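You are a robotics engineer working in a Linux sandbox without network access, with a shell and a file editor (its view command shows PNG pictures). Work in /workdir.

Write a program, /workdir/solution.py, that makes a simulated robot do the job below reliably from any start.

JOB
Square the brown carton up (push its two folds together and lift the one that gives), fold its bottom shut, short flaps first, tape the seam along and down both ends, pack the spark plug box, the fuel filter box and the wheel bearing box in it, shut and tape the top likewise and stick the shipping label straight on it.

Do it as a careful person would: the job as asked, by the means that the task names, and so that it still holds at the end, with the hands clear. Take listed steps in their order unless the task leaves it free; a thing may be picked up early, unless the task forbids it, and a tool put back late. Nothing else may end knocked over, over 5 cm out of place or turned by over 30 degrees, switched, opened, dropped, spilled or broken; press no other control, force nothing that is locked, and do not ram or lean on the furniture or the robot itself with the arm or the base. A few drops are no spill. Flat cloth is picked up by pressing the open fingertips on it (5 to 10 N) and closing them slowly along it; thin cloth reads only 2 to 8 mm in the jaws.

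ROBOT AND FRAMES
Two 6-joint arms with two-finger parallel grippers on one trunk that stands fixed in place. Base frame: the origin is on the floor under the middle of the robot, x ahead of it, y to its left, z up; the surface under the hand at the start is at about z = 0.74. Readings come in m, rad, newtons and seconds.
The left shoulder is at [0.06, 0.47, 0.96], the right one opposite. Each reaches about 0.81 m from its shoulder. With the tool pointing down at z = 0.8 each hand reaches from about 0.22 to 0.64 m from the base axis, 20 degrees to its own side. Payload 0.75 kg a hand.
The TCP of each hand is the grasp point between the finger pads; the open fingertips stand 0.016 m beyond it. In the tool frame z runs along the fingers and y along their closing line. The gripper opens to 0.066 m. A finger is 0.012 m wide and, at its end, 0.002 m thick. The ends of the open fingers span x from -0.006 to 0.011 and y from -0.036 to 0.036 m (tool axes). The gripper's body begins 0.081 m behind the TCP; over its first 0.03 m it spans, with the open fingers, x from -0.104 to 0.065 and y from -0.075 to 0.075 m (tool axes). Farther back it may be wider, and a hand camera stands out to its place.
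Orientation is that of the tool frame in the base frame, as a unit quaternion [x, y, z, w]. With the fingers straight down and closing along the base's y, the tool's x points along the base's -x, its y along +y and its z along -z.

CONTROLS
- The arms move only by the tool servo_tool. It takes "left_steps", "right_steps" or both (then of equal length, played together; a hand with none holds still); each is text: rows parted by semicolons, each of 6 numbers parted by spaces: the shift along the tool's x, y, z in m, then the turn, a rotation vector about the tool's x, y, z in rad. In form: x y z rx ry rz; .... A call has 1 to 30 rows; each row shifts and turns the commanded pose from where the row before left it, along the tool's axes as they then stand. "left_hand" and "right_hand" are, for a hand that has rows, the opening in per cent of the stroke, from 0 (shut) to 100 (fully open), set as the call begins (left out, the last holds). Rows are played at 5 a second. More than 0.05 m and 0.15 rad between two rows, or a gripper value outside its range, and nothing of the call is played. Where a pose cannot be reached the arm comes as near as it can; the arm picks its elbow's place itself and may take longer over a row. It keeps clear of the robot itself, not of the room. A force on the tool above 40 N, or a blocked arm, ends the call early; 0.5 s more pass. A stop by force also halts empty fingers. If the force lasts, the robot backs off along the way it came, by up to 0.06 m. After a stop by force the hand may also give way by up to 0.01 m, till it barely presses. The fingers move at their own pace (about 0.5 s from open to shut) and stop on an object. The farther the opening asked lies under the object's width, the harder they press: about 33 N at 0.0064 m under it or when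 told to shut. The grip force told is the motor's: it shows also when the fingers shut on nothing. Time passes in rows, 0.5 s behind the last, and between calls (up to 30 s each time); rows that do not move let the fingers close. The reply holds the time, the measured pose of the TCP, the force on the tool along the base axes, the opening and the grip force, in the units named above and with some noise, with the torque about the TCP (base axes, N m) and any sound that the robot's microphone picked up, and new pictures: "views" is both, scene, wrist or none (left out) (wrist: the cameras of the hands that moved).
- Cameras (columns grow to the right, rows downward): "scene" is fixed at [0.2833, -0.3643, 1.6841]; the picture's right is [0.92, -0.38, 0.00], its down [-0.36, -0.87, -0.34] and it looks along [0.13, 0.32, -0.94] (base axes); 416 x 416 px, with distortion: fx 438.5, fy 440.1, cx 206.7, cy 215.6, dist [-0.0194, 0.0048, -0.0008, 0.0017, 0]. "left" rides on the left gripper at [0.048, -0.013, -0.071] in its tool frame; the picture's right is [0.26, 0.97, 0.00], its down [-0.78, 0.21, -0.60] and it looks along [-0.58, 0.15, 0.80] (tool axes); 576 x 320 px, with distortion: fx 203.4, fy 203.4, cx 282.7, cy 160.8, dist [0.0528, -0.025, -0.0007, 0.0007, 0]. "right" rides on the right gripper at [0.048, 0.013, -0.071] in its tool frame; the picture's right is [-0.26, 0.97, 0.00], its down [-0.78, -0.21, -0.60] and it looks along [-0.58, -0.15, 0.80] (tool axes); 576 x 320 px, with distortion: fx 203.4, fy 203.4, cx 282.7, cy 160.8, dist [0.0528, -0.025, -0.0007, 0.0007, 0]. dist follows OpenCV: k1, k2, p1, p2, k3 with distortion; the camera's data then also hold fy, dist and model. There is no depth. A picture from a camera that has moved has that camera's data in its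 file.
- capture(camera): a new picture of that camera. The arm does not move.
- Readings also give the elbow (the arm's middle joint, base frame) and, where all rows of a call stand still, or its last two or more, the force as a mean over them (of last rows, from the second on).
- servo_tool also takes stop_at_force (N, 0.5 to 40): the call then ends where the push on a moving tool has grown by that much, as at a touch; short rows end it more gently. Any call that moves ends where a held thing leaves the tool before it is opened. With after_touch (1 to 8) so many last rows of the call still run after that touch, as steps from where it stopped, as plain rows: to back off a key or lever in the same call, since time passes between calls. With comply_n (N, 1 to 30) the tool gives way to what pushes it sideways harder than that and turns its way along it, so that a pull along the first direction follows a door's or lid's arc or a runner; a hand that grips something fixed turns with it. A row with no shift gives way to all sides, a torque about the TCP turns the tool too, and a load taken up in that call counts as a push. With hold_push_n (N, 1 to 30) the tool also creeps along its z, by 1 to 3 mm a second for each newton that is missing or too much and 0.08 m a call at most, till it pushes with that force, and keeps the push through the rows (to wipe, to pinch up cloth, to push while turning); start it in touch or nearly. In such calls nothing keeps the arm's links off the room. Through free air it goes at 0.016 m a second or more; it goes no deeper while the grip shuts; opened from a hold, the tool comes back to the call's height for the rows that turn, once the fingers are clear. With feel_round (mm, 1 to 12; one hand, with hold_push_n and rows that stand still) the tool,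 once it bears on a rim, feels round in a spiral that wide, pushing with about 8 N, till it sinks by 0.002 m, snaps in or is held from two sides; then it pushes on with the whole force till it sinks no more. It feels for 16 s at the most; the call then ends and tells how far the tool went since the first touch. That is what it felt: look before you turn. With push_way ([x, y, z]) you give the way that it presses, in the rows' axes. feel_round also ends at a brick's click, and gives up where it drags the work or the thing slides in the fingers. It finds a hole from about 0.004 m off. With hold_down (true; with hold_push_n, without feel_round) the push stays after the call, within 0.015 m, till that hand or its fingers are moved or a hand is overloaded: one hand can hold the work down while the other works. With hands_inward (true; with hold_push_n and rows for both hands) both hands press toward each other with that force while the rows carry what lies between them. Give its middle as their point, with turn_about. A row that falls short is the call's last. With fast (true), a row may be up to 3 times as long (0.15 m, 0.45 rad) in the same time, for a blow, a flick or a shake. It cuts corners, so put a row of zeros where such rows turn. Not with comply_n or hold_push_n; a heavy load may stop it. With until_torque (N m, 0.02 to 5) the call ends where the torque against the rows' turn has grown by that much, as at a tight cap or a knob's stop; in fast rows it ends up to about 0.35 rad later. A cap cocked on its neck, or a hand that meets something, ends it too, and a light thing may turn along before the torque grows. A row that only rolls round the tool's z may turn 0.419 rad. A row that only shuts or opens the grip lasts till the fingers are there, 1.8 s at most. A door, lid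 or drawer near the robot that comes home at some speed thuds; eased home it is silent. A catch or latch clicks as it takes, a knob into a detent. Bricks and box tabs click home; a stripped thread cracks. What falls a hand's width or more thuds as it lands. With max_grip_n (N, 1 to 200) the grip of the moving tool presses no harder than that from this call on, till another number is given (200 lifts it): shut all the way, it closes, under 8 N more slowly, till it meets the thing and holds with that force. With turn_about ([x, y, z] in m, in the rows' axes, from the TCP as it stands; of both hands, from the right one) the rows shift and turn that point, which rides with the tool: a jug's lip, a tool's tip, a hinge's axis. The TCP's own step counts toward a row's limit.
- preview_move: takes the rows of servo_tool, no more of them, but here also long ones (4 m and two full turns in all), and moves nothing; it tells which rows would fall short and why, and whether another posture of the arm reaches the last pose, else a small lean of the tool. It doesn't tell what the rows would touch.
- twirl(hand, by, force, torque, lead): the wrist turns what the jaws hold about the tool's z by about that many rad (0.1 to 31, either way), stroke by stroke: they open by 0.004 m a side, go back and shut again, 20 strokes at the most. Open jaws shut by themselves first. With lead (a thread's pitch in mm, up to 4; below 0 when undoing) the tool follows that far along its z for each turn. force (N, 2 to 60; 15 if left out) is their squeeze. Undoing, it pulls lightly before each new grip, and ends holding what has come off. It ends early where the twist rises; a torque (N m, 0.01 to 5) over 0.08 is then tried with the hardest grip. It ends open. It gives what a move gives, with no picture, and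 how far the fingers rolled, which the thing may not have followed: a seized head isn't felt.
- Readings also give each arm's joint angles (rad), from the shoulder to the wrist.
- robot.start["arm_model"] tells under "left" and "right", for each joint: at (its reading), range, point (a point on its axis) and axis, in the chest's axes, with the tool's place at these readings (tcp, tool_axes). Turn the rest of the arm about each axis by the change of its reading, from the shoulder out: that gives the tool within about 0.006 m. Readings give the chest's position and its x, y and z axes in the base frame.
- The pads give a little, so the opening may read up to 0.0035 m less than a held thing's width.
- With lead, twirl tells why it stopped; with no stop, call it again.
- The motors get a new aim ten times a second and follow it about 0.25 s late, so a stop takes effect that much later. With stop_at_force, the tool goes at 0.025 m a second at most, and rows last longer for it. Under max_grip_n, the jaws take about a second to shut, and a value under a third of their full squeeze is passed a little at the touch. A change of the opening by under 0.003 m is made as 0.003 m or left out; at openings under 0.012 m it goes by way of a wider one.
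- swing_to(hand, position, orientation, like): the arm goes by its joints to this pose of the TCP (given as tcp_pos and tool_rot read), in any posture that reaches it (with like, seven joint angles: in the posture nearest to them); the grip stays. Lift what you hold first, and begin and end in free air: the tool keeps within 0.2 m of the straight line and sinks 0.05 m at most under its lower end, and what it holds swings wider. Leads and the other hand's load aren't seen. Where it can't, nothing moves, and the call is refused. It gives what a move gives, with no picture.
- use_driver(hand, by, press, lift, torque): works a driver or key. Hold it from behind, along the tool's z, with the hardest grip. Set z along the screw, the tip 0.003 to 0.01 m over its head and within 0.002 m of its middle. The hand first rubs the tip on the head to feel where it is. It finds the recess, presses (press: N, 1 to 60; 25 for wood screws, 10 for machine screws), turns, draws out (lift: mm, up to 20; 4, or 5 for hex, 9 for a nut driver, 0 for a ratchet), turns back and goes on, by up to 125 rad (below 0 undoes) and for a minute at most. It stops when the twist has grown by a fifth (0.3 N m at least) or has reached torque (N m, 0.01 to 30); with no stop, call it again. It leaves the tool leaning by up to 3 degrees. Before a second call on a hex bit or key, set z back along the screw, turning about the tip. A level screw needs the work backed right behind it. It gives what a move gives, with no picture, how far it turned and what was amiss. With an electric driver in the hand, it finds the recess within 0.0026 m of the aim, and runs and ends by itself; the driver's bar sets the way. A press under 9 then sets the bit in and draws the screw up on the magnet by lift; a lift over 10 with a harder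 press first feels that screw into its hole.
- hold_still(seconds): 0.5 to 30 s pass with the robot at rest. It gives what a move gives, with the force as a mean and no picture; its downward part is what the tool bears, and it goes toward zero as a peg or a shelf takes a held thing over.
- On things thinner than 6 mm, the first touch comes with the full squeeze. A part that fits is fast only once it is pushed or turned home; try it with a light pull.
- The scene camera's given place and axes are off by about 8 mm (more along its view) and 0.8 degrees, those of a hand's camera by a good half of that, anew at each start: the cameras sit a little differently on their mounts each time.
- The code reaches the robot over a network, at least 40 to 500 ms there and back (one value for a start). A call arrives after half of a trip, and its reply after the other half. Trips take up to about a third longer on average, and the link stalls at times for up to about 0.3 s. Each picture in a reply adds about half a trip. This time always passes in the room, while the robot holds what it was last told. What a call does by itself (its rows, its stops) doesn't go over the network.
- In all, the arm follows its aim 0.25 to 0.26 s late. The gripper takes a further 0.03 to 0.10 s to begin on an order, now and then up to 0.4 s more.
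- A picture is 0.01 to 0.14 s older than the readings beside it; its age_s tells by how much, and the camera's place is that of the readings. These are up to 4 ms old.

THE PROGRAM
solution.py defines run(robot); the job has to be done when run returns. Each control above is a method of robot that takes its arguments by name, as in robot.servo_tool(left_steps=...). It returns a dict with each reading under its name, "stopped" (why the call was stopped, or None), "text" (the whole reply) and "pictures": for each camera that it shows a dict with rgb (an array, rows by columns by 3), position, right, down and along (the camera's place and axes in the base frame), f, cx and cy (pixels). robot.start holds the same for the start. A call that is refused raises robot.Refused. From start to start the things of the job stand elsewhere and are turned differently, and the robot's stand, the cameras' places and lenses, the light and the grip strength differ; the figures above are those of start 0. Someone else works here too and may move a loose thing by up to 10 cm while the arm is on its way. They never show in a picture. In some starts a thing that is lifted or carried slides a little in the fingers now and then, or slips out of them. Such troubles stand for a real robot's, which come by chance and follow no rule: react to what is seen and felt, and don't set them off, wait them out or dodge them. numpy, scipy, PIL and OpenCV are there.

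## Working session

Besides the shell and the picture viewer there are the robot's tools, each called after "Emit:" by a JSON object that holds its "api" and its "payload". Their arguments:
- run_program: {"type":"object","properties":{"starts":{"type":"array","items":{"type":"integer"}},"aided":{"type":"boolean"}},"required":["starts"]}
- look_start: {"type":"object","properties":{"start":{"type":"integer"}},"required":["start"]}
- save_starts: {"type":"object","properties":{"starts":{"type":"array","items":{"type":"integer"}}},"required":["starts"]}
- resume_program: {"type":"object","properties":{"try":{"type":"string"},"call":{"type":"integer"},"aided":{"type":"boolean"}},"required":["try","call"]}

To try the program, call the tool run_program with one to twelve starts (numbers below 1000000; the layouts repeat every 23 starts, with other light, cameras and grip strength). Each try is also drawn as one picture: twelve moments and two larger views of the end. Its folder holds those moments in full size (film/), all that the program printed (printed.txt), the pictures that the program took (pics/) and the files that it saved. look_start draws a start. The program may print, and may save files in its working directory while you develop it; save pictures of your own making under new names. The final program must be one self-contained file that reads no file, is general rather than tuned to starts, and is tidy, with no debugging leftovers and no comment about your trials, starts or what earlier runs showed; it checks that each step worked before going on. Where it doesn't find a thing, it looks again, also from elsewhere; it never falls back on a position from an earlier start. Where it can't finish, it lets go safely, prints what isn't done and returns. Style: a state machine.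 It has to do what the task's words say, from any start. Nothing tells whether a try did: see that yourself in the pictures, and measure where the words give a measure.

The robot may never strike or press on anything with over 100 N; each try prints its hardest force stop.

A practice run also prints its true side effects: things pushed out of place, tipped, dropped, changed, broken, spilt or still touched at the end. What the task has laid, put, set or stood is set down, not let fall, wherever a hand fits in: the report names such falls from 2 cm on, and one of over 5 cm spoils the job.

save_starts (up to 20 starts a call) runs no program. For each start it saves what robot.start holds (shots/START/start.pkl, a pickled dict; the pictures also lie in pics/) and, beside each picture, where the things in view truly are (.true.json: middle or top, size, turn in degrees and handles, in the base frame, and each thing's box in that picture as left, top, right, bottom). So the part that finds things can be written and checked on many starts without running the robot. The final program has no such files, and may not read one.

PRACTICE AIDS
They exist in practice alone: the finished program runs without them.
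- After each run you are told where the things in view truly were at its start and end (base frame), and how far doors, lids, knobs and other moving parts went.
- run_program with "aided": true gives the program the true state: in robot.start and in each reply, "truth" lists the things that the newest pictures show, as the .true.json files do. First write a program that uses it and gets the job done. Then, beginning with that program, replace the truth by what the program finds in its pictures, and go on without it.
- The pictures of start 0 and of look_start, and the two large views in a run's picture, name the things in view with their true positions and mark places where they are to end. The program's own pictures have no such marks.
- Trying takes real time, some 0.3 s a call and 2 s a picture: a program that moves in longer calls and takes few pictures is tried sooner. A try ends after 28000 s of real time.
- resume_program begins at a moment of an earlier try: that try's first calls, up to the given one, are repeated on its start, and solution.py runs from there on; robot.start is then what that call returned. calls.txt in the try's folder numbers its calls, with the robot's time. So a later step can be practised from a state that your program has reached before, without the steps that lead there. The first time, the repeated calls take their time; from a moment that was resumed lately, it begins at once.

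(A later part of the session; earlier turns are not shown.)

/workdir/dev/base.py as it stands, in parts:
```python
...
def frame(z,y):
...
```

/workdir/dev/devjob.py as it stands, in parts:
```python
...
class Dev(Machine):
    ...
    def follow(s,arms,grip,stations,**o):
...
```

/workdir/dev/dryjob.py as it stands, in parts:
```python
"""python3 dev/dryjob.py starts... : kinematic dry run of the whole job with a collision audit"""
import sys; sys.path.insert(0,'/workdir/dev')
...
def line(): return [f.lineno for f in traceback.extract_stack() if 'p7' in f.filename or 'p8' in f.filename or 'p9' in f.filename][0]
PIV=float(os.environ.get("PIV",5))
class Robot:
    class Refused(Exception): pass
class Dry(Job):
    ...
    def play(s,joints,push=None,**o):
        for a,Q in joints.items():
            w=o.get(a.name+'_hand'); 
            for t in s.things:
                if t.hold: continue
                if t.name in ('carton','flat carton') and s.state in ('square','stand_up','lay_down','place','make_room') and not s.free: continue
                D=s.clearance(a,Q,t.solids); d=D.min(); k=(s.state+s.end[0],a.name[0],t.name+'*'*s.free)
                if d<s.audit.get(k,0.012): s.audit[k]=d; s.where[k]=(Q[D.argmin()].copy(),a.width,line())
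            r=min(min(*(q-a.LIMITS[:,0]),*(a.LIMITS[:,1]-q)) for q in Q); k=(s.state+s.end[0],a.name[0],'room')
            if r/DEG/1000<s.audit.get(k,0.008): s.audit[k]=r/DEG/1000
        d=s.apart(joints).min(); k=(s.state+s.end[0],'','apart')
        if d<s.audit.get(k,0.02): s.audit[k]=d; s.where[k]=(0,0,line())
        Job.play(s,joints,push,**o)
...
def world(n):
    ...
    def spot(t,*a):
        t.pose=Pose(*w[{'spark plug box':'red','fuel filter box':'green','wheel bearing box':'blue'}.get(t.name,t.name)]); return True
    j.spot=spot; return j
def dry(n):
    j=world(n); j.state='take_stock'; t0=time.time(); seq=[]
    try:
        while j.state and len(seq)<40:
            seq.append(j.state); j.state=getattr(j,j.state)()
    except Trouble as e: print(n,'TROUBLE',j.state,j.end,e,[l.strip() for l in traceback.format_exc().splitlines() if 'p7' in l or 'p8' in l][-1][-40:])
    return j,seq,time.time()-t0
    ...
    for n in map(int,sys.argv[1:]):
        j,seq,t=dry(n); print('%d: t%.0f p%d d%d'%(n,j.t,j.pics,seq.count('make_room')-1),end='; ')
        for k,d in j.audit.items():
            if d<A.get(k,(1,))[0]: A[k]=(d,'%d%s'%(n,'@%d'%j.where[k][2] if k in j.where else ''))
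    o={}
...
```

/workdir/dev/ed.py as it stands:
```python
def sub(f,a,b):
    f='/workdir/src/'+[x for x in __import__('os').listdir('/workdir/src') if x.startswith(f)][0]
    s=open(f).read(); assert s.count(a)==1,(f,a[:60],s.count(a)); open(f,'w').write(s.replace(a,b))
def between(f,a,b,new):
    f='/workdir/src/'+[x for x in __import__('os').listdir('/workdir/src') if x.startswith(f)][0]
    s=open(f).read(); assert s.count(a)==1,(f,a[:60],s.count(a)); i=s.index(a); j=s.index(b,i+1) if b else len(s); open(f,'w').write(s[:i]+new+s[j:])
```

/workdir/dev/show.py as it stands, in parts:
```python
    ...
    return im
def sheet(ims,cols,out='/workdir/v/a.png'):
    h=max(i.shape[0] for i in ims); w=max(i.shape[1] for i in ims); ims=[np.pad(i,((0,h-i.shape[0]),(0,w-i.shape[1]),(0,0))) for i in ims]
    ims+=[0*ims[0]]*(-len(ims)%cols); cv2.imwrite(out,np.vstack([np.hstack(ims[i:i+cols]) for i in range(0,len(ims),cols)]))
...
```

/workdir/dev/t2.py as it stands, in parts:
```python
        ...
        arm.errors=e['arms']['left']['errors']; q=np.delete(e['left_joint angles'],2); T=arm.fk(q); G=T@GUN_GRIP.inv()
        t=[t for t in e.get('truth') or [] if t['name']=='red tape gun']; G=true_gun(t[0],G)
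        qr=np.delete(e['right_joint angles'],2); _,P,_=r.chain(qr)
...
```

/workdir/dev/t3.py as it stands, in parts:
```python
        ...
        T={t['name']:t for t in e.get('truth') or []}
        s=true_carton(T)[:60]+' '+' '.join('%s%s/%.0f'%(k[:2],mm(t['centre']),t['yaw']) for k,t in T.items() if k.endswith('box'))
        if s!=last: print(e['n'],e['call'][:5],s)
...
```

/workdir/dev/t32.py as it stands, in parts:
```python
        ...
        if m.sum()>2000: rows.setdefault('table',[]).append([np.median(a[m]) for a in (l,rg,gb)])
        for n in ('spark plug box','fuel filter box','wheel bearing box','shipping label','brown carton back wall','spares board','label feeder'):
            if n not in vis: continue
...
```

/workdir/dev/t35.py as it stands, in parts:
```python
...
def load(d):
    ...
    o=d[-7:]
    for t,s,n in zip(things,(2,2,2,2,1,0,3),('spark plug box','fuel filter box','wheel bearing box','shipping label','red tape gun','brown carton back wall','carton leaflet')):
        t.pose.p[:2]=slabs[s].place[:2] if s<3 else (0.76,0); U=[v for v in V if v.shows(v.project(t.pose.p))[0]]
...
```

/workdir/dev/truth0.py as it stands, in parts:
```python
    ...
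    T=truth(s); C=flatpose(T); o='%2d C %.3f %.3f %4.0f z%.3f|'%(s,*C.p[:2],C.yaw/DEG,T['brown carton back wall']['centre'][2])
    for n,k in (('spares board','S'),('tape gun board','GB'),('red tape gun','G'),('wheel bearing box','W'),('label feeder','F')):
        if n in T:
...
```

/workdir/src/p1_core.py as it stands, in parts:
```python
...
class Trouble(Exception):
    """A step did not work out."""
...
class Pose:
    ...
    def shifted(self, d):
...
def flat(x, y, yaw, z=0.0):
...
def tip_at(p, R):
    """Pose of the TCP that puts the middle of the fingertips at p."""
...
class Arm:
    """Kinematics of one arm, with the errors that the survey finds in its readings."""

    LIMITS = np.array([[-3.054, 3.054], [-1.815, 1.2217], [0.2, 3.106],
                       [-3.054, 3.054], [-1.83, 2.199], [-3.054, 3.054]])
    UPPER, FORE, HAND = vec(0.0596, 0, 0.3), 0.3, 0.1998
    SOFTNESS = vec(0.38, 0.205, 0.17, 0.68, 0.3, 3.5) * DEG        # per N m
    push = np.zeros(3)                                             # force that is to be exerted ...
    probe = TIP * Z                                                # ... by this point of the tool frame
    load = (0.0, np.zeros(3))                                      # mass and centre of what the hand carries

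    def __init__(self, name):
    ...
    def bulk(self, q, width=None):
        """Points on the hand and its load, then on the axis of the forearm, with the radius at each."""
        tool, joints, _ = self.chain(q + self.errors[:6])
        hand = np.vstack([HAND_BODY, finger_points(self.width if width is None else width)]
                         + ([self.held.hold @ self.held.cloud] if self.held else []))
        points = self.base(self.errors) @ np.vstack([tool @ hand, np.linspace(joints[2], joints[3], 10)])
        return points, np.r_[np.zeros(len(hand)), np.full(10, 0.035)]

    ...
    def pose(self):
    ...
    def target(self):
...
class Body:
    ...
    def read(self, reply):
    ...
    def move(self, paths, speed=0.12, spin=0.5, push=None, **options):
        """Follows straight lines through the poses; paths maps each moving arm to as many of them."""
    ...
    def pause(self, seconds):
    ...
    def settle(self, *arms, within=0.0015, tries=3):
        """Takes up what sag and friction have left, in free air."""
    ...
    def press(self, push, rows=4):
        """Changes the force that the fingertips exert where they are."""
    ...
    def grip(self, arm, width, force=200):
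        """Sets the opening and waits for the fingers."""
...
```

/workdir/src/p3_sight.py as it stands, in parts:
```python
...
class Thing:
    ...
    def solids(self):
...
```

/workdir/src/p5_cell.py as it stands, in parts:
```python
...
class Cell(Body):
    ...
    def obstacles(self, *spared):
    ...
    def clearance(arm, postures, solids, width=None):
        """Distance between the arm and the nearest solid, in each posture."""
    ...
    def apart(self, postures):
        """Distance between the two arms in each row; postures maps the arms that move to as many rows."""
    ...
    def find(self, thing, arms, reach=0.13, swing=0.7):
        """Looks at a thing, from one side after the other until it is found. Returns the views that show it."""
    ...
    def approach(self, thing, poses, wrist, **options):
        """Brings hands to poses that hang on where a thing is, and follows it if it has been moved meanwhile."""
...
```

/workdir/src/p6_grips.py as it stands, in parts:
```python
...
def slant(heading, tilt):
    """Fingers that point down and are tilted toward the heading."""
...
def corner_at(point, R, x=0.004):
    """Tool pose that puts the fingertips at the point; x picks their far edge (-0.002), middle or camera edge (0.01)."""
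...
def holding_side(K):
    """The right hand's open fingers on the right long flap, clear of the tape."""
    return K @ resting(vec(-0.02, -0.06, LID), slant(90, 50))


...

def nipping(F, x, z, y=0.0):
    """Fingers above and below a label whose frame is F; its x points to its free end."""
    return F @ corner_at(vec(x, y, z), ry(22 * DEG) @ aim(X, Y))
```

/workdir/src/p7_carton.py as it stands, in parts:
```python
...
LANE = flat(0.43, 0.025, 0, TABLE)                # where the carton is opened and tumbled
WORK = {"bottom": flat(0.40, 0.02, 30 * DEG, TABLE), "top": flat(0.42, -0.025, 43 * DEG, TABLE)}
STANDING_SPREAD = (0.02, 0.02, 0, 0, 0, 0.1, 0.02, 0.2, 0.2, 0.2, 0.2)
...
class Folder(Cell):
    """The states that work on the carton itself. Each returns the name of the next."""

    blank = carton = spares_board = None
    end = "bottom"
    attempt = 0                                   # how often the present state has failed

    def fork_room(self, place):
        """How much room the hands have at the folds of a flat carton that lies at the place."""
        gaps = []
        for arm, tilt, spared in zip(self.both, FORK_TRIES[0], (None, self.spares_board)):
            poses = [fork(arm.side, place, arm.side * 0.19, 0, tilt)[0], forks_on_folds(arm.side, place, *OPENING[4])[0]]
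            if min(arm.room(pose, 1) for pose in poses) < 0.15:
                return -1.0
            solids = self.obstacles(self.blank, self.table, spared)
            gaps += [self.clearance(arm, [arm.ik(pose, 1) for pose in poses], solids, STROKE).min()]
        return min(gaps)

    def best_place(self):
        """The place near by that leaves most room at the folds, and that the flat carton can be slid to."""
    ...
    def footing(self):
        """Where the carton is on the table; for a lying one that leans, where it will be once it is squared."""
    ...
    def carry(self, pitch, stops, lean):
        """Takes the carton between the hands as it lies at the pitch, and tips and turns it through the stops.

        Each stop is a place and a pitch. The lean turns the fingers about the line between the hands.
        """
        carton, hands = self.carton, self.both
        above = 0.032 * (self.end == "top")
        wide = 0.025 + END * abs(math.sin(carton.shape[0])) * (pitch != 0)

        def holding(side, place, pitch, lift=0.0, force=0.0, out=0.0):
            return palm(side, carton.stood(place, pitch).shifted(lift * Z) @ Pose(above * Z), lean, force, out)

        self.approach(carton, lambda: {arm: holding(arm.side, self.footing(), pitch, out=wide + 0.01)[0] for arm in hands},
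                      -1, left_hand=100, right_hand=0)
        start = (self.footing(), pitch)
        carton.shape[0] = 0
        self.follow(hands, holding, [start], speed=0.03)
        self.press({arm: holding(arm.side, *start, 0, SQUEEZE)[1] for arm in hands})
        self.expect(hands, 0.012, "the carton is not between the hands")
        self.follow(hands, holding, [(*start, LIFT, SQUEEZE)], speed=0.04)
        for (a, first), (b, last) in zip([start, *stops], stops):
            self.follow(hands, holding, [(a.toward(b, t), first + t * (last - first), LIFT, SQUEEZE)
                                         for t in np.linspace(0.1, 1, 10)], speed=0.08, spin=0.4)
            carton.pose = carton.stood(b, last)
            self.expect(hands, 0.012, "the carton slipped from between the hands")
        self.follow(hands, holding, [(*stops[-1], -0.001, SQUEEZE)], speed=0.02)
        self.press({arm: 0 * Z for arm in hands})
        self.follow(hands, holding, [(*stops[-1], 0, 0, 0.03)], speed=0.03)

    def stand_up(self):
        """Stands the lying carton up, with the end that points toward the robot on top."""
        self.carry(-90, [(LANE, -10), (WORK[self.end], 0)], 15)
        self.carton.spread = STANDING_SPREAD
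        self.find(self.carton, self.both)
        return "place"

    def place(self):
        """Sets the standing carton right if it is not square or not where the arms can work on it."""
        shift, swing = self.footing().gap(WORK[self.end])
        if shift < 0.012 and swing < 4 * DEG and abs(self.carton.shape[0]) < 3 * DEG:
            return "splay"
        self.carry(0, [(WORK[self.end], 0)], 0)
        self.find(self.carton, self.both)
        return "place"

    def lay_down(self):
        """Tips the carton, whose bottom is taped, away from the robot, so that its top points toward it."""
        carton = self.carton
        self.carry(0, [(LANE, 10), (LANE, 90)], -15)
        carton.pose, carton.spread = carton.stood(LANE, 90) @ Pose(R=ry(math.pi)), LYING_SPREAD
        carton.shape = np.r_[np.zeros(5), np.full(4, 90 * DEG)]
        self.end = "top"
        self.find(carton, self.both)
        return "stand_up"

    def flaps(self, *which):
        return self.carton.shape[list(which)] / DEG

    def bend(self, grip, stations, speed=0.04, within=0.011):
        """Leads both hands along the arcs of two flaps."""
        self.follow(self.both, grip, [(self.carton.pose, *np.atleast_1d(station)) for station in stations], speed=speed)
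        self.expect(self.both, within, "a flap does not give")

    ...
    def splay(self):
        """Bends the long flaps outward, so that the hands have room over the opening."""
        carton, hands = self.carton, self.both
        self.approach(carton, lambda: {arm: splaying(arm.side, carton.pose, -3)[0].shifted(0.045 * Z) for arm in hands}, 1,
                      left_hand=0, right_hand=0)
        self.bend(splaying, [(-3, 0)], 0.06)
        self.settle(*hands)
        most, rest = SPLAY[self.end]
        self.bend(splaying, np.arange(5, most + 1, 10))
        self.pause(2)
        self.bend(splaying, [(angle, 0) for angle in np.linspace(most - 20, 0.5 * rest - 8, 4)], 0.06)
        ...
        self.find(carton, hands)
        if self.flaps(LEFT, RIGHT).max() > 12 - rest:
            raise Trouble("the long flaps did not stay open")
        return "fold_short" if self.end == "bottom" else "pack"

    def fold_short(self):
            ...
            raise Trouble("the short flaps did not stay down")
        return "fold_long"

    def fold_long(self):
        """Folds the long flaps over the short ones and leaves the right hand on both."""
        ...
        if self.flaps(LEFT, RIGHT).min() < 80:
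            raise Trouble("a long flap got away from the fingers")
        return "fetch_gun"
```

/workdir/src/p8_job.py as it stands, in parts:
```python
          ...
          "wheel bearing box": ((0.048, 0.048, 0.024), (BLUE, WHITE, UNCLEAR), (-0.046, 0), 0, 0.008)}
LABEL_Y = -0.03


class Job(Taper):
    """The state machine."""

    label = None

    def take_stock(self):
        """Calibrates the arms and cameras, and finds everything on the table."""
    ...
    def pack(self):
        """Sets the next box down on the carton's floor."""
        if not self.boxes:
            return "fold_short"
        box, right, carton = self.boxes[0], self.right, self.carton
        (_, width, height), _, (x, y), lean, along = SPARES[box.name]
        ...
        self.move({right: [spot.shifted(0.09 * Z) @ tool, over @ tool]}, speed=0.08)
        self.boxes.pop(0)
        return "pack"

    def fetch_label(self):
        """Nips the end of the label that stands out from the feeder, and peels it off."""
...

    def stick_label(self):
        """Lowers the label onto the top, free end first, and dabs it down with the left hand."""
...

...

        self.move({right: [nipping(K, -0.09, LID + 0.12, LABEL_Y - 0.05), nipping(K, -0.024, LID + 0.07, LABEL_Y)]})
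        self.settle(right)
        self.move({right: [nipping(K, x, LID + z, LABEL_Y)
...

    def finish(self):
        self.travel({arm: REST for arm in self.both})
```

```bash
cd /workdir/dev; python3 - <<'E'
from ed import *
sub('p1','np.r_[np.zeros(len(hand)), np.full(10, 0.035)]','np.r_[np.zeros(len(hand)), 0.062, 0.058, 0.045, np.full(7, 0.035)]')
s=open('dryjob.py').read()
s=s.replace('''        d=s.apart(joints).min()''','''            b=min(q[2] for q in Q)/DEG-11.2; k=(s.state+s.end[0],a.name[0],'bend')
            if b/1000<s.audit.get(k,0.045): s.audit[k]=b/1000
        d=s.apart(joints).min()''')
s=s.replace('class Robot:','''if os.environ.get('TOP'): x,y,h=map(float,os.environ['TOP'].split(',')); WORK['top']=flat(x,y,h*DEG,TABLE)
class Robot:''',1)
open('dryjob.py','w').write(s)
E
cd ..; (time TOP=0.42,-0.025,43 python3 dev/dryjob.py 0 7 > v/d1.txt 2>&1) 2>&1 | grep real & TOP=0.42,0.015,43 python3 dev/dryjob.py 0 7 > v/d2.txt 2>&1; wait; grep -E "^[a-z_]+t |TROUB|t[0-9]" v/d1.txt; echo; grep -E "^[a-z_]+t |TROUB|t[0-9]" v/d2.txt
```

```text
real	0m44.678s
0: t682 p90 d0; 7: t694 p95 d1; squareb r:board 1(0@99); l:table -0(7@110); r:table 3(7@110); r:wheel b 12(7@113)
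stand_upt r:label -0(7@158); r:feeder -6(7@158); l:stand 12(7@158); r:carton* 3(7@160); r:feeder* 2(7@160)
splayt :apart 11(0@196); l:carton -1(0@201); r:carton -1(0@201)
packt r:spark p -0(0@181); r:board 10(7@171); r:carton -2(7@171); r:bend 39(0); r:table 9(7@179); r:fuel fi -0(7@181); r:carton* -2(7@175); r:wheel b -0(0@181)
fold_shortt r:bend 42(0); l:carton -1(7@221); r:carton -1(0@221); l:bend 34(7); :apart 16(7@219)
fold_longt r:bend 41(0); l:carton -1(0@237); r:carton -1(0@237); :apart 20(7@241)
fetch_gunt l:room 6(0); l:board 10(0@19); l:tape gu -6(0@26)
tapet l:carton -2(0@69); :apart 14(0@59); r:carton 0(0@60); r:bend 33(0)
return_gunt l:board 6(0@84); l:room 4(0); l:tape gu -5(7@86); r:carton 0(0@88); r:bend 30(0)
check_seamt l:room 5(0); r:bend 35(0)
fetch_labelt r:label 1(0@196)
stick_labelt r:carton 2(7@218); l:carton 0(0@224); l:bend 27(7)
finisht l:bend 31(7)

0: t684 p90 d0; 7: t702 p96 d1; squareb r:board 1(0@99); l:table -0(7@110); r:table 3(7@110); r:wheel b 12(7@113)
stand_upt r:label 5(7@158); r:feeder 0(7@158); l:stand 12(7@158); r:room 7(0); l:carton* 11(0@160); r:carton* -1(7@160)
splayt r:bend 34(0); :apart 11(0@198); l:carton -1(7@201); r:carton -1(0@201)
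packt r:spark p -0(0@181); r:board 10(7@171); r:bend 15(0); r:carton -1(7@179); r:room 5(0); r:table 9(7@179); r:fuel fi -0(7@181); r:label 12(0@164); r:wheel b -0(7@181); r:carton* 8(7@161)
fold_shortt r:bend 20(0); l:carton -1(0@221); r:carton -1(0@221); :apart 16(0@219)
fold_longt r:bend 32(0); l:carton -1(0@237); r:carton -1(7@237); :apart 20(0@241)
fetch_gunt l:room 6(0); l:board 10(0@19); l:tape gu -6(0@26)
tapet l:carton -2(7@69); :apart 14(7@59); r:carton -0(7@60); r:room 5(0); r:bend 17(0)
return_gunt l:board 6(0@84); l:room 4(0); l:tape gu -5(7@86); r:carton 0(0@88); r:room 5(0); r:bend 11(0)
check_seamt l:room 5(0); r:bend 18(0)
fetch_labelt r:label 1(0@196)
stick_labelt r:carton 2(7@218); l:carton 0(7@224); l:bend 28(7)
finisht l:bend 32(7)
```

```bash
cd /workdir/dev; cat > plan.py <<'E'
import sys; sys.path.insert(0,'/workdir/dev')
from dryjob import *
S=1000; im=np.full((750,1300,3),255,np.uint8)
def px(p): return (int(650-p[1]*S),int(750-(p[0]-0.1)*S))
def rect(P,h,c,t=1): cv2.polylines(im,[np.array([px(P@vec(a*h[0],b*h[1],0)) for a,b in ((1,1),(1,-1),(-1,-1),(-1,1))])],True,c,t,cv2.LINE_AA)
for n in range(21):
    j=world(n); j.state='take_stock'; j.take_stock()
    for t in j.things:
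        c={'board':(120,170,200),'feeder':(0,0,0),'spark plug box':(0,0,255),'fuel filter box':(0,160,0),'wheel bearing box':(255,0,0),'label':(200,0,200),'tape gun':(0,128,255)}.get(t.name)
        if c:
            for s in t.solids[:3:2]: rect(s.frame,s.half,c)
            if t.name in('feeder','wheel bearing box'): cv2.putText(im,str(n),px(t.solids[0].frame.p),0,0.4,c)
        if t.name=='leaflet': cv2.line(im,px(t.pose@(0.21*Y)),px(t.pose@(-0.21*Y)),(128,128,128))
for K in WORK.values(): rect(K,(0.113,0.079),(0,60,120),2)
rect(WORK['top'],(0.107,0.145),(0,60,120),1)
for x in np.arange(0.1,0.85,0.1): cv2.putText(im,'%.1f'%x,px((x,0.64)),0,0.4,(0,0,0))
for y in np.arange(-0.6,0.65,0.1): cv2.putText(im,'%.1f'%y,px((0.11,y)),0,0.4,(0,0,0))
cv2.imwrite('/workdir/v/a.png',im)
E
python3 plan.py
```

```text
Traceback (most recent call last):
  File "/workdir/dev/plan.py", line 7, in <module>
    j=world(n); j.state='take_stock'; j.take_stock()
  File "/workdir/dev/dryjob.py", line 41, in world
    b,st,_=pickle.load(open('/workdir/runs/077_start%d/cal.pkl'%n,'rb')); e=readlog('/workdir/runs/077_start%d'%n)[-1]; r=Robot(); r.start=e
                       ~~~~^^^^^^^^^^^^^^^^^^^^^^^^^^^^^^^^^^^^^^^^^^^^
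FileNotFoundError: [Errno 2] No such file or directory: '/workdir/runs/077_start1/cal.pkl'
```

View /workdir/v/a.png

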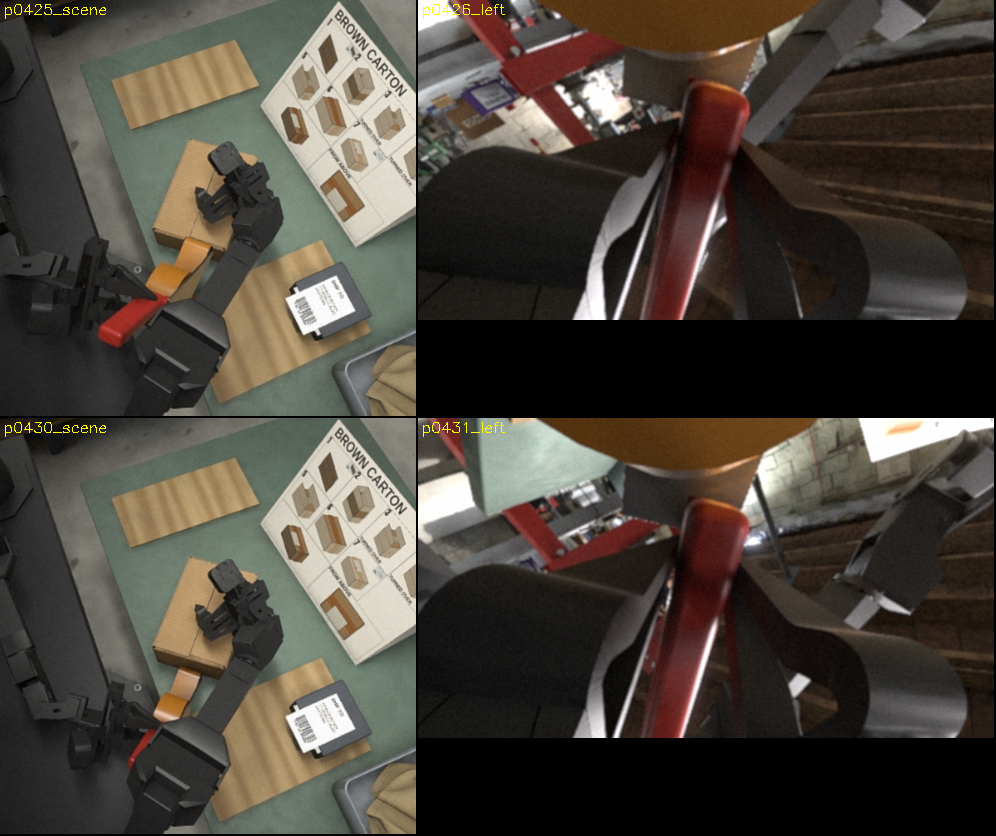

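```bash
cd /workdir; ls shots | tr '\n' ' '; ls -d runs/077* | tr '\n' ' '; ls shots/1 shots/1/pics; python3 - <<'E'
import json,glob
T=json.load(open(glob.glob('/workdir/shots/1/pics/*scene.true.json')[0]))
T=T if isinstance(T,list) else T.get('things',T)
for t in T: print({k:v for k,v in t.items() if k!='box'}) if 'flap' not in t['name'] else 0
E
```

```text
0 1 10 11 12 13 14 15 16 17 18 19 2 20 21 22 3 4 5 6 7 8 9 runs/077_start0 runs/077_start10 runs/077_start15 runs/077_start18 runs/077_start2 runs/077_start4 runs/077_start6 runs/077_start7 runs/077_start8 runs/077_start9 shots/1:
pics
start.pkl

shots/1/pics:
000_left.json
000_left.png
000_left.true.json
000_right.json
000_right.png
000_right.true.json
000_scene.json
000_scene.png
000_scene.true.json
{'name': 'spark plug box', 'centre': [0.283, -0.351, 0.759], 'size': [0.088, 0.026, 0.026], 'yaw': -91.0, 'tilt': 0, 'foot_top_z': [0.746, 0.772]}
{'name': 'brown carton inside', 'top': [0.346, 0.068, 0.818], 'size': [0.208, 0.138], 'yaw': -93.0}
{'name': 'fuel filter box', 'centre': [0.357, -0.376, 0.763], 'size': [0.07, 0.036, 0.034], 'yaw': -91.0, 'tilt': 0, 'foot_top_z': [0.746, 0.78]}
{'name': 'wheel bearing box', 'centre': [0.363, -0.267, 0.758], 'size': [0.048, 0.048, 0.024], 'yaw': -91.0, 'tilt': 0, 'foot_top_z': [0.746, 0.77]}
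{'name': 'shipping label', 'centre': [0.488, -0.343, 0.821], 'size': [0.076, 0.114, 0.0], 'yaw': -91.0, 'tilt': 0, 'foot_top_z': [0.82, 0.822]}
{'name': 'brown carton back wall', 'centre': [0.382, -0.084, 0.751], 'moves': 'turns', 'axis': [-1.0, 0.05, 0.0], 'pivot': [0.376, -0.194, 0.749], 'now': 178.0, 'shut_open': [90.0, 0.0]}
{'name': 'brown carton left wall', 'centre': [0.392, 0.1, 0.748], 'moves': 'turns', 'axis': [-1.0, 0.05, 0.0], 'pivot': [0.388, 0.025, 0.749], 'now': 2.0, 'shut_open': [90.0, 0.0]}
{'name': 'brown carton right wall', 'centre': [0.38, -0.12, 0.744], 'moves': 'turns', 'axis': [-1.0, 0.05, 0.0], 'pivot': [0.384, -0.045, 0.743], 'now': 2.0, 'shut_open': [90.0, 0.0]}
{'name': 'spares board', 'centre': [0.408, -0.322, 0.743], 'size': [0.22, 0.35, 0.006], 'yaw': -91.0, 'tilt': 0, 'foot_top_z': [0.74, 0.746]}
```

```bash
cd /workdir/dev; cat > plan.py <<'E'
import sys; sys.path.insert(0,'/workdir/dev')
from load import *
S=1000; im=np.full((750,1300,3),255,np.uint8)
def px(p): return (int(650-p[1]*S),int(750-(p[0]-0.1)*S))
def rect(P,h,c,t=1): cv2.polylines(im,[np.array([px(P@vec(a*h[0],b*h[1],0)) for a,b in ((1,1),(1,-1),(-1,-1),(-1,1))])],True,c,t,cv2.LINE_AA)
ALL={}
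for n in range(21):
    T={}
    for f in glob.glob('/workdir/shots/%d/pics/*.true.json'%n):
        t=json.load(open(f)); T.update({x['name']:x for x in (t if isinstance(t,list) else t['things'])})
    ALL[n]=T
    for k,t in T.items():
        c={'spares board':(120,170,200),'tape gun board':(120,170,200),'label feeder':(0,0,0),'spark plug box':(0,0,255),'fuel filter box':(0,160,0),'wheel bearing box':(255,0,0),'shipping label':(200,0,200),'red tape gun':(0,128,255)}.get(k)
        if c:
            rect(flat(*t['centre'][:2],t['yaw']*DEG),vec(*t['size'])/2,c)
            if k in('label feeder','wheel bearing box','red tape gun'): cv2.putText(im,str(n),px(t['centre']),0,0.4,c)
    print(n,*['%s%s/%.0f'%(k[:4],np.round(vec(*T[k]['centre'][:2])*1000).astype(int).tolist(),T[k]['yaw']) for k in ('spares board','shipping label','tape gun board','red tape gun','carton leaflet') if k in T])
for K in WORK.values(): rect(K,(0.113,0.079),(0,60,120),2)
rect(WORK['top'],(0.107,0.145),(0,60,120),1)
for x in np.arange(0.1,0.85,0.1): cv2.putText(im,'%.1f'%x,px((x,0.64)),0,0.4,(0,0,0))
for y in np.arange(-0.6,0.65,0.1): cv2.putText(im,'%.1f'%y,px((0.11,y)),0,0.4,(0,0,0))
cv2.imwrite('/workdir/v/a.png',im)
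E
python3 plan.py
```

```text
0 spar[460, -298]/-89 ship[541, -316]/-89 red [501, 325]/0
1 spar[408, -322]/-91 ship[488, -343]/-91
2 spar[491, -282]/-91 ship[571, -303]/-91 red [551, 339]/1
3 spar[417, -334]/-95 ship[495, -361]/-95
4 spar[423, -320]/-88 ship[503, -338]/-88 red [407, 333]/2
5 spar[463, -294]/-88 ship[544, -312]/-88 red [536, 320]/3
6 spar[489, -274]/-89 ship[569, -292]/-89 red [485, 375]/5
7 spar[463, -275]/-88 ship[544, -292]/-88 red [590, 318]/0
8 spar[387, -370]/-176 ship[372, -451]/-176
9 spar[463, -279]/-88 ship[543, -296]/-88 red [533, 348]/-7
10 spar[490, -336]/-92 ship[570, -359]/-92 tape[492, 308]/-89 red [491, 308]/1
11 spar[428, -268]/-86 ship[509, -282]/-86
12 spar[410, -281]/-88 ship[491, -299]/-88
13 spar[476, -281]/-92 ship[555, -304]/-92
14 spar[472, -294]/-92 ship[551, -316]/-92
15 spar[484, -276]/-86 ship[566, -291]/-86
16 spar[485, -272]/-90 ship[566, -291]/-90
17 spar[481, -289]/-88 ship[562, -306]/-88
18 spar[418, -285]/-88 ship[499, -302]/-88
19 ship[510, -304]/-91
20 spar[480, -295]/-90 ship[560, -315]/-90
```

View /workdir/v/a.png

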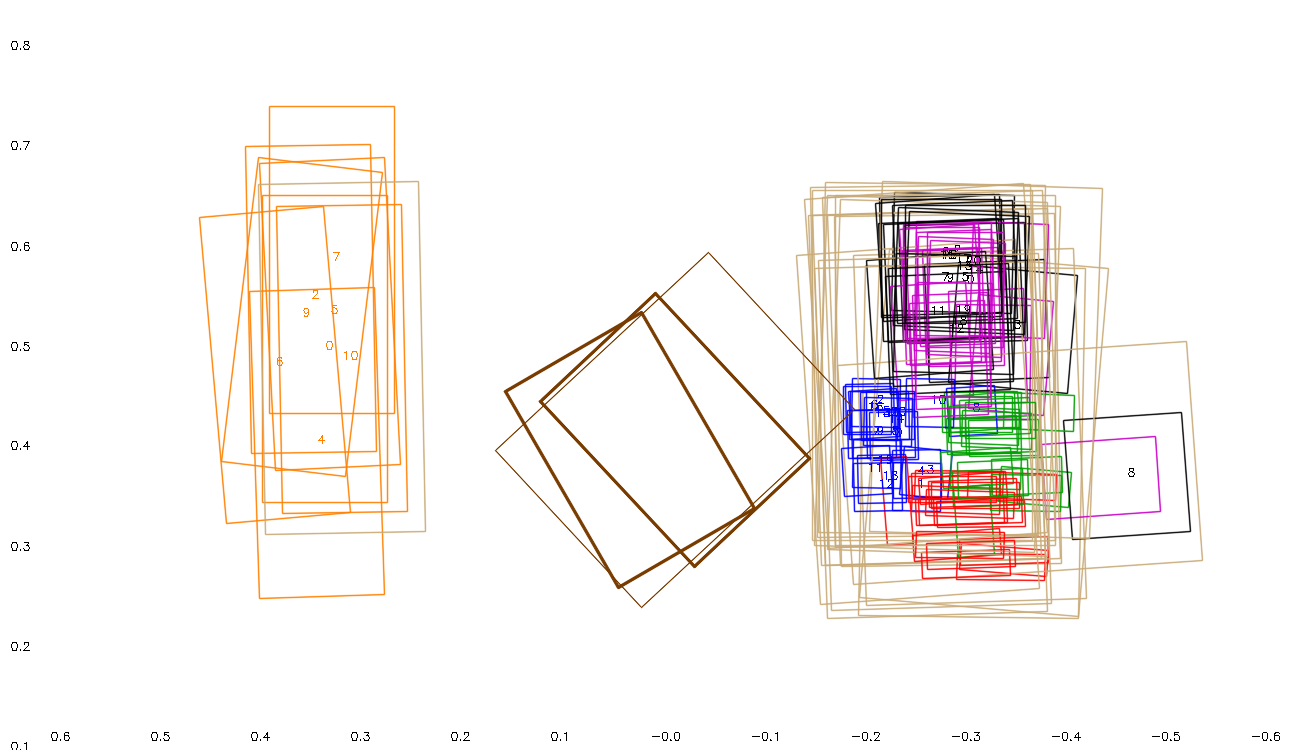

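```bash
cd /workdir/dev; python3 - <<'E'
from ed import *
sub('p1','[-1.815, 1.2217], [0.2, 3.106]','[-1.815, 1.2217], [0.45, 3.106]')
sub('p7','''WORK = {"bottom": flat(0.40, 0.02, 30 * DEG, TABLE), "top": flat(0.42, -0.025, 43 * DEG, TABLE)}''',
'''WORK = {"bottom": flat(0.40, 0.02, 30 * DEG, TABLE), "packing": flat(0.335, 0.015, 0, TABLE),
        "top": flat(0.42, -0.017, 43 * DEG, TABLE)}''')
sub('p7','''    blank = carton = spares_board = None
    end = "bottom"
    attempt = 0                                   # how often the present state has failed
''','''    blank = carton = spares_board = None
    boxes = ()                                    # those that are not yet packed
    end = "bottom"
    attempt = 0                                   # how often the present state has failed

    @property
    def task(self):
        return "packing" if self.end == "top" and self.boxes else self.end
''')
sub('p7','self.carry(-90, [(LANE, -10), (WORK[self.end], 0)], 15)','self.carry(-90, [(LANE, -10), (WORK[self.task], 0)], 15)')
between('p7','''        shift, swing = self.footing().gap(WORK[self.end])''','''    def lay_down(self):''','''        shift, swing = self.footing().gap(WORK[self.task])
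        if shift > 0.012 or swing > 3 * DEG or abs(self.carton.shape[0]) > 4 * DEG:
            self.carry(0, [(WORK[self.task], 0)], 0)
            self.find(self.carton, self.both)
            return "place"
        if self.flaps(LEFT, RIGHT).max() > 12 - SPLAY[self.end][1]:
            return "splay"
        return "pack" if self.task == "packing" else "fold_short"

''')
sub('p7','''        return "fold_short" if self.end == "bottom" else "pack"''','''        return "place"''')
sub('p8','''        if not self.boxes:
            return "fold_short"
''','')
sub('p8','''        self.boxes.pop(0)
        return "pack"''','''        self.boxes.pop(0)
        self.find(carton, self.both)
        return "place"''')
sub('p6','slant(90, 50))','slant(72, 50))')
between('p6','def nipping(F, x, z, y=0.0):','@@END@@','') if False else None
sub('p6','''def nipping(F, x, z, y=0.0):
    """Fingers above and below a label whose frame is F; its x points to its free end."""
    return F @ corner_at(vec(x, y, z), ry(22 * DEG) @ aim(X, Y))''','''def nipping(F, yaw, x, z, y=0.0):
    """Fingers above and below a label whose frame is F, turned by the yaw from its length."""
    return F @ tip_at(vec(x, y, z), ry(22 * DEG) @ rz(yaw * DEG) @ aim(X, Y)) @ Pose(-0.004 * X)''')
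between('p8','    def fetch_label(self):','    def stick_label(self):','''    def best_nip(self):
        """The turn of the fingers that leaves the hand room both at the feeder and over the carton."""
        right, solids = self.right, self.obstacles(self.label, self.feeder, self.carton)

        def worth(yaw):
            poses = [nipping(self.label.pose, yaw, *station) for station in PEELING]
            poses += [nipping(self.carton.pose, yaw, x, LID + z, LABEL_Y) for x, z in LAYING]
            room = min(right.room(pose, -1) for pose in poses)
            if room < 0.05:
                return -1.0
            gap = self.clearance(right, [right.ik(pose, -1) for pose in poses], solids, 0.03).min()
            return min(gap, 0.02) + 0.05 * min(room, 0.2) - 0.00005 * abs(yaw)

        return max(range(-70, 71, 10), key=worth)

    def fetch_label(self):
        """Nips the end of the label that stands out from the feeder, and peels it off."""
        label, right = self.label, self.right
        self.find(label, [right])
        yaw = self.nip = self.best_nip()
        self.approach(label, lambda: {right: nipping(label.pose, yaw, -0.085, 0.004)}, -1, right_hand=40, max_grip_n=200)
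        self.move({right: [nipping(label.pose, yaw, x, 0) for x in (-0.07, -0.043 - 0.004 * abs(sin(yaw)))]}, speed=0.04)
        self.settle(right, within=0.001)
        self.grip(right, 0)
        self.pause(0.7)
        self.move({right: [nipping(label.pose, yaw, *station) for station in PEELING]}, speed=0.03)
        self.things.remove(label)
        return "stick_label"

''')
s=open('../src/p8_job.py').read()
a=s.index('    def stick_label(self):'); b=s.index('    def finish(self):')
t=s[a:b].replace('nipping(K, ','nipping(K, self.nip, ').replace('''LABEL_Y)
                           for x, z in ((-0.024, 0.054), (-0.033, 0.04), (-0.039, 0.025), (-0.042, 0.01))]}''','''LABEL_Y) for x, z in LAYING]}''')
s=s[:a]+t+s[b:]
s=s.replace('LABEL_Y = -0.03\n','''LABEL_Y = -0.03
PEELING = ((-0.052, 0.008), (-0.08, 0.025), (-0.13, 0.06), (-0.16, 0.1))       # along and above the feeder
LAYING = ((-0.024, 0.054), (-0.033, 0.04), (-0.039, 0.025), (-0.042, 0.01))    # along and above the carton's top
''').replace('    label = None\n','    label = feeder = nip = None\n')
open('../src/p8_job.py','w').write(s)
s=open('dryjob.py').read()
s=s.replace("print('%d: t%.0f p%d d%d'%(n,j.t,j.pics,seq.count('make_room')-1),end='; ')","print('%d: t%.0f p%d d%d nip%s'%(n,j.t,j.pics,seq.count('make_room')-1,j.nip),end='; ')")
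s=s.replace("    o={}\n","    o={}; print()\n")
s=s.replace("if d<A.get(k,(1,))[0]:","if d<A.get(k,(1,))[0] and not (k[2] in ('carton','tape gu','tape gun','label') and abs(d)<0.0025 and k[0][:4] in ('spla','fold','tape','retu','stic','fetc')):")
open('dryjob.py','w').write(s)
E
cd ..; python3 dev/dryjob.py 0 2 4 6 7 > v/d1.txt 2>&1 & python3 dev/dryjob.py 8 9 10 15 18 > v/d2.txt 2>&1; wait; cat v/d1.txt v/d2.txt
```

```text
0: t722 p105 d0 nip0; 2: t721 p105 d0 nip0; 4 TROUBLE place top no free way was found for an arm ir/src/p7_carton.py", line 145, in carry
4: t433 p75 d0 nipNone; 6: t721 p105 d0 nip0; 7 TROUBLE place top no free way was found for an arm ir/src/p7_carton.py", line 174, in place
7: t480 p84 d1 nipNone; 
squareb r:board 1(0@105); l:table -0(6@110); r:table 2(2@105); l:board 4(2@105); l:tape gu 12(2@116); r:wheel b 9(6@105)
splayb r:bend 36(0); :apart 10(0@206)
fold_shortb l:bend 35(4); :apart 16(2@227)
fold_longb :apart 17(0@249)
fetch_gunb l:room 4(2); l:board 10(0@19); l:tape gu -6(0@26)
tapeb :apart 14(0@59)
return_gunb l:board 6(2@84); l:room 3(2); l:tape gu -5(6@86)
check_seamb l:room 4(2)
splayt :apart 15(0@206)
packt r:spark p -0(2@181); r:board 10(2@171); r:bend 37(0); r:carton -1(2@179); r:table 9(2@179); r:fuel fi -0(4@181); r:wheel b -0(2@181)
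placet l:stand 4(2@173); r:label 1(7@173); r:feeder 1(7@173); l:carton* 10(0@174); r:carton* 9(2@174); r:feeder* 3(6@174)
fold_shortt l:bend 35(6); :apart 16(6@227)
fold_longt r:bend 39(0); :apart 20(0@249)
fetch_gunt l:room 4(2); l:board 10(0@19); l:tape gu -6(0@26)
tapet :apart 14(2@59)
return_gunt l:board 6(2@84); l:room 3(2); l:tape gu -5(6@86)
check_seamt l:room 4(2)
stick_labelt l:bend 30(6)
finisht l:bend 34(6)
make_roomb l:table 7(7@79); r:table 7(7@75)
8: t721 p105 d0 nip30; 9: t722 p105 d0 nip0; 10 TROUBLE place top no free way was found for an arm ir/src/p7_carton.py", line 145, in carry
10: t436 p75 d0 nipNone; 15: t742 p111 d1 nip0; 18: t728 p105 d0 nip-10; 
squareb r:board 1(9@107); l:table -0(9@110); r:table 2(10@105); r:wheel b 9(9@105)
splayb r:bend 39(18); :apart 10(8@206)
fold_shortb l:bend 37(9); :apart 16(9@227)
fold_longb :apart 17(9@249)
fetch_gunb l:board 10(8@19); l:tape gu -6(9@26); l:room 4(18)
tapeb :apart 14(9@59)
return_gunb l:board 6(9@84); l:tape gu -5(9@86); l:room 3(18)
splayt :apart 15(15@206)
packt r:spark p -0(9@181); r:board 10(9@171); r:carton -1(9@179); r:bend 40(18); r:table 9(15@179); r:fuel fi -0(9@181); r:wheel b -0(8@181); r:tub 2(10@171); r:carton* 7(10@175); r:tub* 7(10@175)
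placet l:stand 4(15@173); l:carton* 10(8@174); r:carton* 3(8@174); r:label 1(9@173); r:feeder 1(9@173); r:label* 9(9@174); r:feeder* 0(9@174)
fold_shortt l:bend 35(15); :apart 16(9@227)
fold_longt r:bend 43(18); :apart 20(9@249)
fetch_gunt l:board 10(8@19); l:tape gu -6(9@26); l:room 4(18)
tapet :apart 14(15@59)
return_gunt l:board 6(9@84); l:tape gu -5(9@86); l:room 3(18)
stick_labelt l:bend 30(9)
finisht l:bend 34(9)
check_seamb l:room 3(18)
make_roomb l:table 7(15@79); r:table 7(15@79)
lay_downb r:feeder 11(18@183)
stand_upt l:room 8(18); r:wheel b 8(18@164)
check_seamt l:room 4(18)
```

```bash
cd /workdir/dev; python3 - <<'E'
from ed import *
sub('p7','''    @property
    def task(self):
        return "packing" if self.end == "top" and self.boxes else self.end
''','''    shorts_down = False

    def flaps(self, *which):
        return self.carton.shape[list(which)] / DEG

    @property
    def splayed(self):
        return self.flaps(LEFT, RIGHT).max() < 14 - SPLAY[self.end][1]

    @property
    def bench(self):
        """Where the carton has to stand for what comes next."""
        return WORK["packing" if self.end == "top" and (self.boxes or self.splayed) else self.end]

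    def astray(self, leeway):
        shift, swing = self.footing().gap(self.bench)
        return max(shift / 0.012, swing / (3 * DEG)) > leeway
''')
sub('p7','''    def flaps(self, *which):
        return self.carton.shape[list(which)] / DEG

    def bend''','''    def bend''')
sub('p7','(WORK[self.task], 0)], 15)','(self.bench, 0)], 15)')
between('p7','''        shift, swing = self.footing().gap(WORK[self.task])''','''    def lay_down(self):''','''        if self.astray(1) or abs(self.carton.shape[0]) > 4 * DEG and not self.shorts_down:
            self.carry(0, [(self.bench, 0)], 0)
            self.find(self.carton, self.both)
            return "place"
        if self.shorts_down:
            return "fold_long"
        if not self.splayed:
            return "splay"
        return "pack" if self.end == "top" and self.boxes else "fold_short"

''')
sub('p7','''        wide = 0.025 + END * abs(math.sin(carton.shape[0])) * (pitch != 0)
''','''        eaves = 0.05 * (self.end == "top" and self.splayed)
        wide = 0.03 + eaves + END * abs(math.sin(carton.shape[0])) * (pitch != 0)
''')
sub('p7','pitch, out=wide + 0.01)[0]','pitch, 0.015, out=wide)[0]')
sub('p7','''        self.follow(hands, holding, [start], speed=0.03)
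''','''        self.follow(hands, holding, [(*start, 0, 0, wide - 0.015), start], speed=0.03)
''')
sub('p7','''[(*stops[-1], 0, 0, 0.03)], speed=0.03)''','''[(*stops[-1], 0.002, 0, 0.012), (*stops[-1], 0.035, 0, 0.03 + 1.2 * eaves)], speed=0.04)''')
sub('p7','''        self.end = "top"
''','''        self.end, self.shorts_down = "top", False
''')
sub('p7','''        if self.flaps(LEFT, RIGHT).max() > 12 - rest:
''','''        if not self.splayed:
''')
sub('p7','''        return "fold_long"

    def fold_long''','''        self.shorts_down = True
        return "fold_long"

    def fold_long''')
sub('p7','''            raise Trouble("a long flap got away from the fingers")
        return "fetch_gun"''','''            raise Trouble("a long flap got away from the fingers")
        if not self.astray(1.5):
            return "fetch_gun"
        self.press({right: 0 * Z})
        self.move({right: right.target.shifted(0.08 * Z)}, speed=0.05)
        carton.shape[[LEFT, RIGHT]] = 35 * DEG
        self.find(carton, self.both)
        return "place"''')
E
cd ..; python3 dev/dryjob.py 0 2 4 6 7 > v/d1.txt 2>&1 & python3 dev/dryjob.py 8 9 10 15 18 > v/d2.txt 2>&1; wait; cat v/d1.txt v/d2.txt | grep -vE "^(squareb|fetch_gun|return_gun|check_seam|make_room)"
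```

```text
0 TROUBLE fold_long top the right arm cannot follow a path near [ 0.36  -0.063  0.912] dir/src/p7_carton.py", line 208, in bend
0: t465 p84 d0 nipNone; 2 TROUBLE fold_long top the right arm cannot follow a path near [ 0.36  -0.101  0.909] dir/src/p7_carton.py", line 208, in bend
2: t464 p84 d0 nipNone; 4 TROUBLE fold_long top the right arm cannot follow a path near [ 0.36  -0.093  0.912] dir/src/p7_carton.py", line 208, in bend
4: t464 p84 d0 nipNone; 6 TROUBLE fold_long top the right arm cannot follow a path near [ 0.36  -0.087  0.913] dir/src/p7_carton.py", line 208, in bend
6: t464 p84 d0 nipNone; 7 TROUBLE fold_long top the right arm cannot follow a path near [ 0.36  -0.051  0.908] dir/src/p7_carton.py", line 208, in bend
7: t489 p90 d1 nipNone; 
splayb r:bend 36(0); :apart 10(0@219)
fold_shortb l:bend 35(4); :apart 16(2@240)
fold_longb :apart 17(0@263)
tapeb :apart 14(0@59)
splayt :apart 15(0@219)
packt r:spark p -0(2@181); r:board 10(2@171); r:bend 37(0); r:carton -1(2@179); r:table 9(2@179); r:fuel fi -0(4@181); r:wheel b -0(2@181)
fold_shortt l:bend 29(4); :apart 16(2@240)
8 TROUBLE fold_long top the right arm cannot follow a path near [ 0.36  -0.093  0.912] dir/src/p7_carton.py", line 208, in bend
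8: t461 p84 d0 nipNone; 9 TROUBLE fold_long top the right arm cannot follow a path near [ 0.36  -0.101  0.909] dir/src/p7_carton.py", line 208, in bend
9: t466 p84 d0 nipNone; 10 TROUBLE fold_long top the right arm cannot follow a path near [ 0.36  -0.063  0.912] dir/src/p7_carton.py", line 208, in bend
10: t467 p84 d0 nipNone; 15 TROUBLE fold_long top the right arm cannot follow a path near [ 0.36  -0.093  0.912] dir/src/p7_carton.py", line 208, in bend
15: t484 p90 d1 nipNone; 18 TROUBLE fold_long top the right arm cannot follow a path near [ 0.36  -0.087  0.913] dir/src/p7_carton.py", line 208, in bend
18: t466 p84 d0 nipNone; 
splayb r:bend 39(18); :apart 10(8@219)
fold_shortb l:bend 37(9); :apart 16(9@240)
fold_longb :apart 17(9@263)
tapeb :apart 14(9@59)
splayt :apart 15(15@219)
packt r:spark p -0(9@181); r:board 10(9@171); r:carton -1(9@179); r:bend 40(18); r:table 9(15@179); r:fuel fi -0(9@181); r:wheel b -0(8@181); r:tub 2(10@171); r:carton* 7(10@175); r:tub* 7(10@175)
fold_shortt l:bend 31(9); :apart 16(18@240)
```

```bash
cd /workdir/dev; python3 - <<'E'
from ed import *
sub('p7','flat(0.335, 0.015, 0, TABLE)','flat(0.345, 0.022, 25 * DEG, TABLE)')
s=open('dryjob.py').read()
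s=s.replace("            b=min(q[2]","            b=min(abs(q[4]) for q in Q)/DEG; k=(s.state+s.end[0],a.name[0],'q4')\n            if not s.free and b/1000<s.audit.get(k,0.018): s.audit[k]=b/1000\n            b=min(q[2]")
s=s.replace('0.045): s.audit[k]=b','0.04): s.audit[k]=b')
open('dryjob.py','w').write(s)
E
cat > dry2.sh <<'E'
#!/bin/bash
cd /workdir; python3 dev/dryjob.py 0 2 4 6 7 > v/d1.txt 2>&1 & python3 dev/dryjob.py 8 9 10 15 18 > v/d2.txt 2>&1; wait; cat v/d1.txt v/d2.txt | grep -E "${1:-.}"
E
chmod +x dry2.sh; ./dry2.sh | grep -vE "^(squareb|fetch_gun|return_gun|check_seam|make_room)"
```

```text
0: t738 p113 d0 nip0; 2: t737 p113 d0 nip0; 4: t738 p113 d0 nip-20; 6: t738 p113 d0 nip0; 7: t757 p119 d1 nip0; 
splayb r:bend 36(0); :apart 10(0@219)
fold_shortb :apart 16(2@240); l:bend 35(4)
fold_longb :apart 17(0@263)
tapeb l:q4 10(6); :apart 14(0@59)
splayt :apart 11(0@219)
packt r:spark p -0(0@181); r:board 10(2@171); r:carton -1(2@179); r:bend 37(0); r:table 9(2@179); r:fuel fi -0(6@181); r:wheel b -0(4@181)
fold_shortt :apart 16(6@240)
fold_longt :apart 15(2@263)
placet l:stand* 8(2@187); l:stand 6(2@187); r:label 6(7@187); r:feeder 2(7@187)
tapet :apart 14(2@59)
stick_labelt l:bend 30(4)
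finisht l:bend 34(4)
8: t737 p113 d0 nip30; 9: t735 p113 d0 nip0; 10: t738 p113 d0 nip0; 15: t756 p119 d1 nip0; 18: t744 p113 d0 nip-10; 
splayb :apart 10(8@219); r:bend 39(18)
fold_shortb :apart 16(9@240); l:bend 37(9)
fold_longb :apart 17(9@263)
tapeb l:q4 12(15); :apart 14(9@59)
splayt :apart 11(9@219)
packt r:spark p -0(18@181); r:board 10(9@171); r:carton -1(10@179); r:table 9(9@179); r:fuel fi -0(9@181); r:wheel b -0(10@181); r:bend 39(18); r:tub 2(10@171); r:carton* 7(10@175); r:tub* 7(10@175)
fold_shortt :apart 16(8@240)
fold_longt :apart 15(18@263)
placet l:stand* 8(10@187); l:stand 6(9@187); r:label 6(9@187); r:feeder 4(9@187)
tapet :apart 14(15@59)
stick_labelt l:bend 30(9)
finisht l:bend 34(9)
stand_upt r:label 7(18@179)
```

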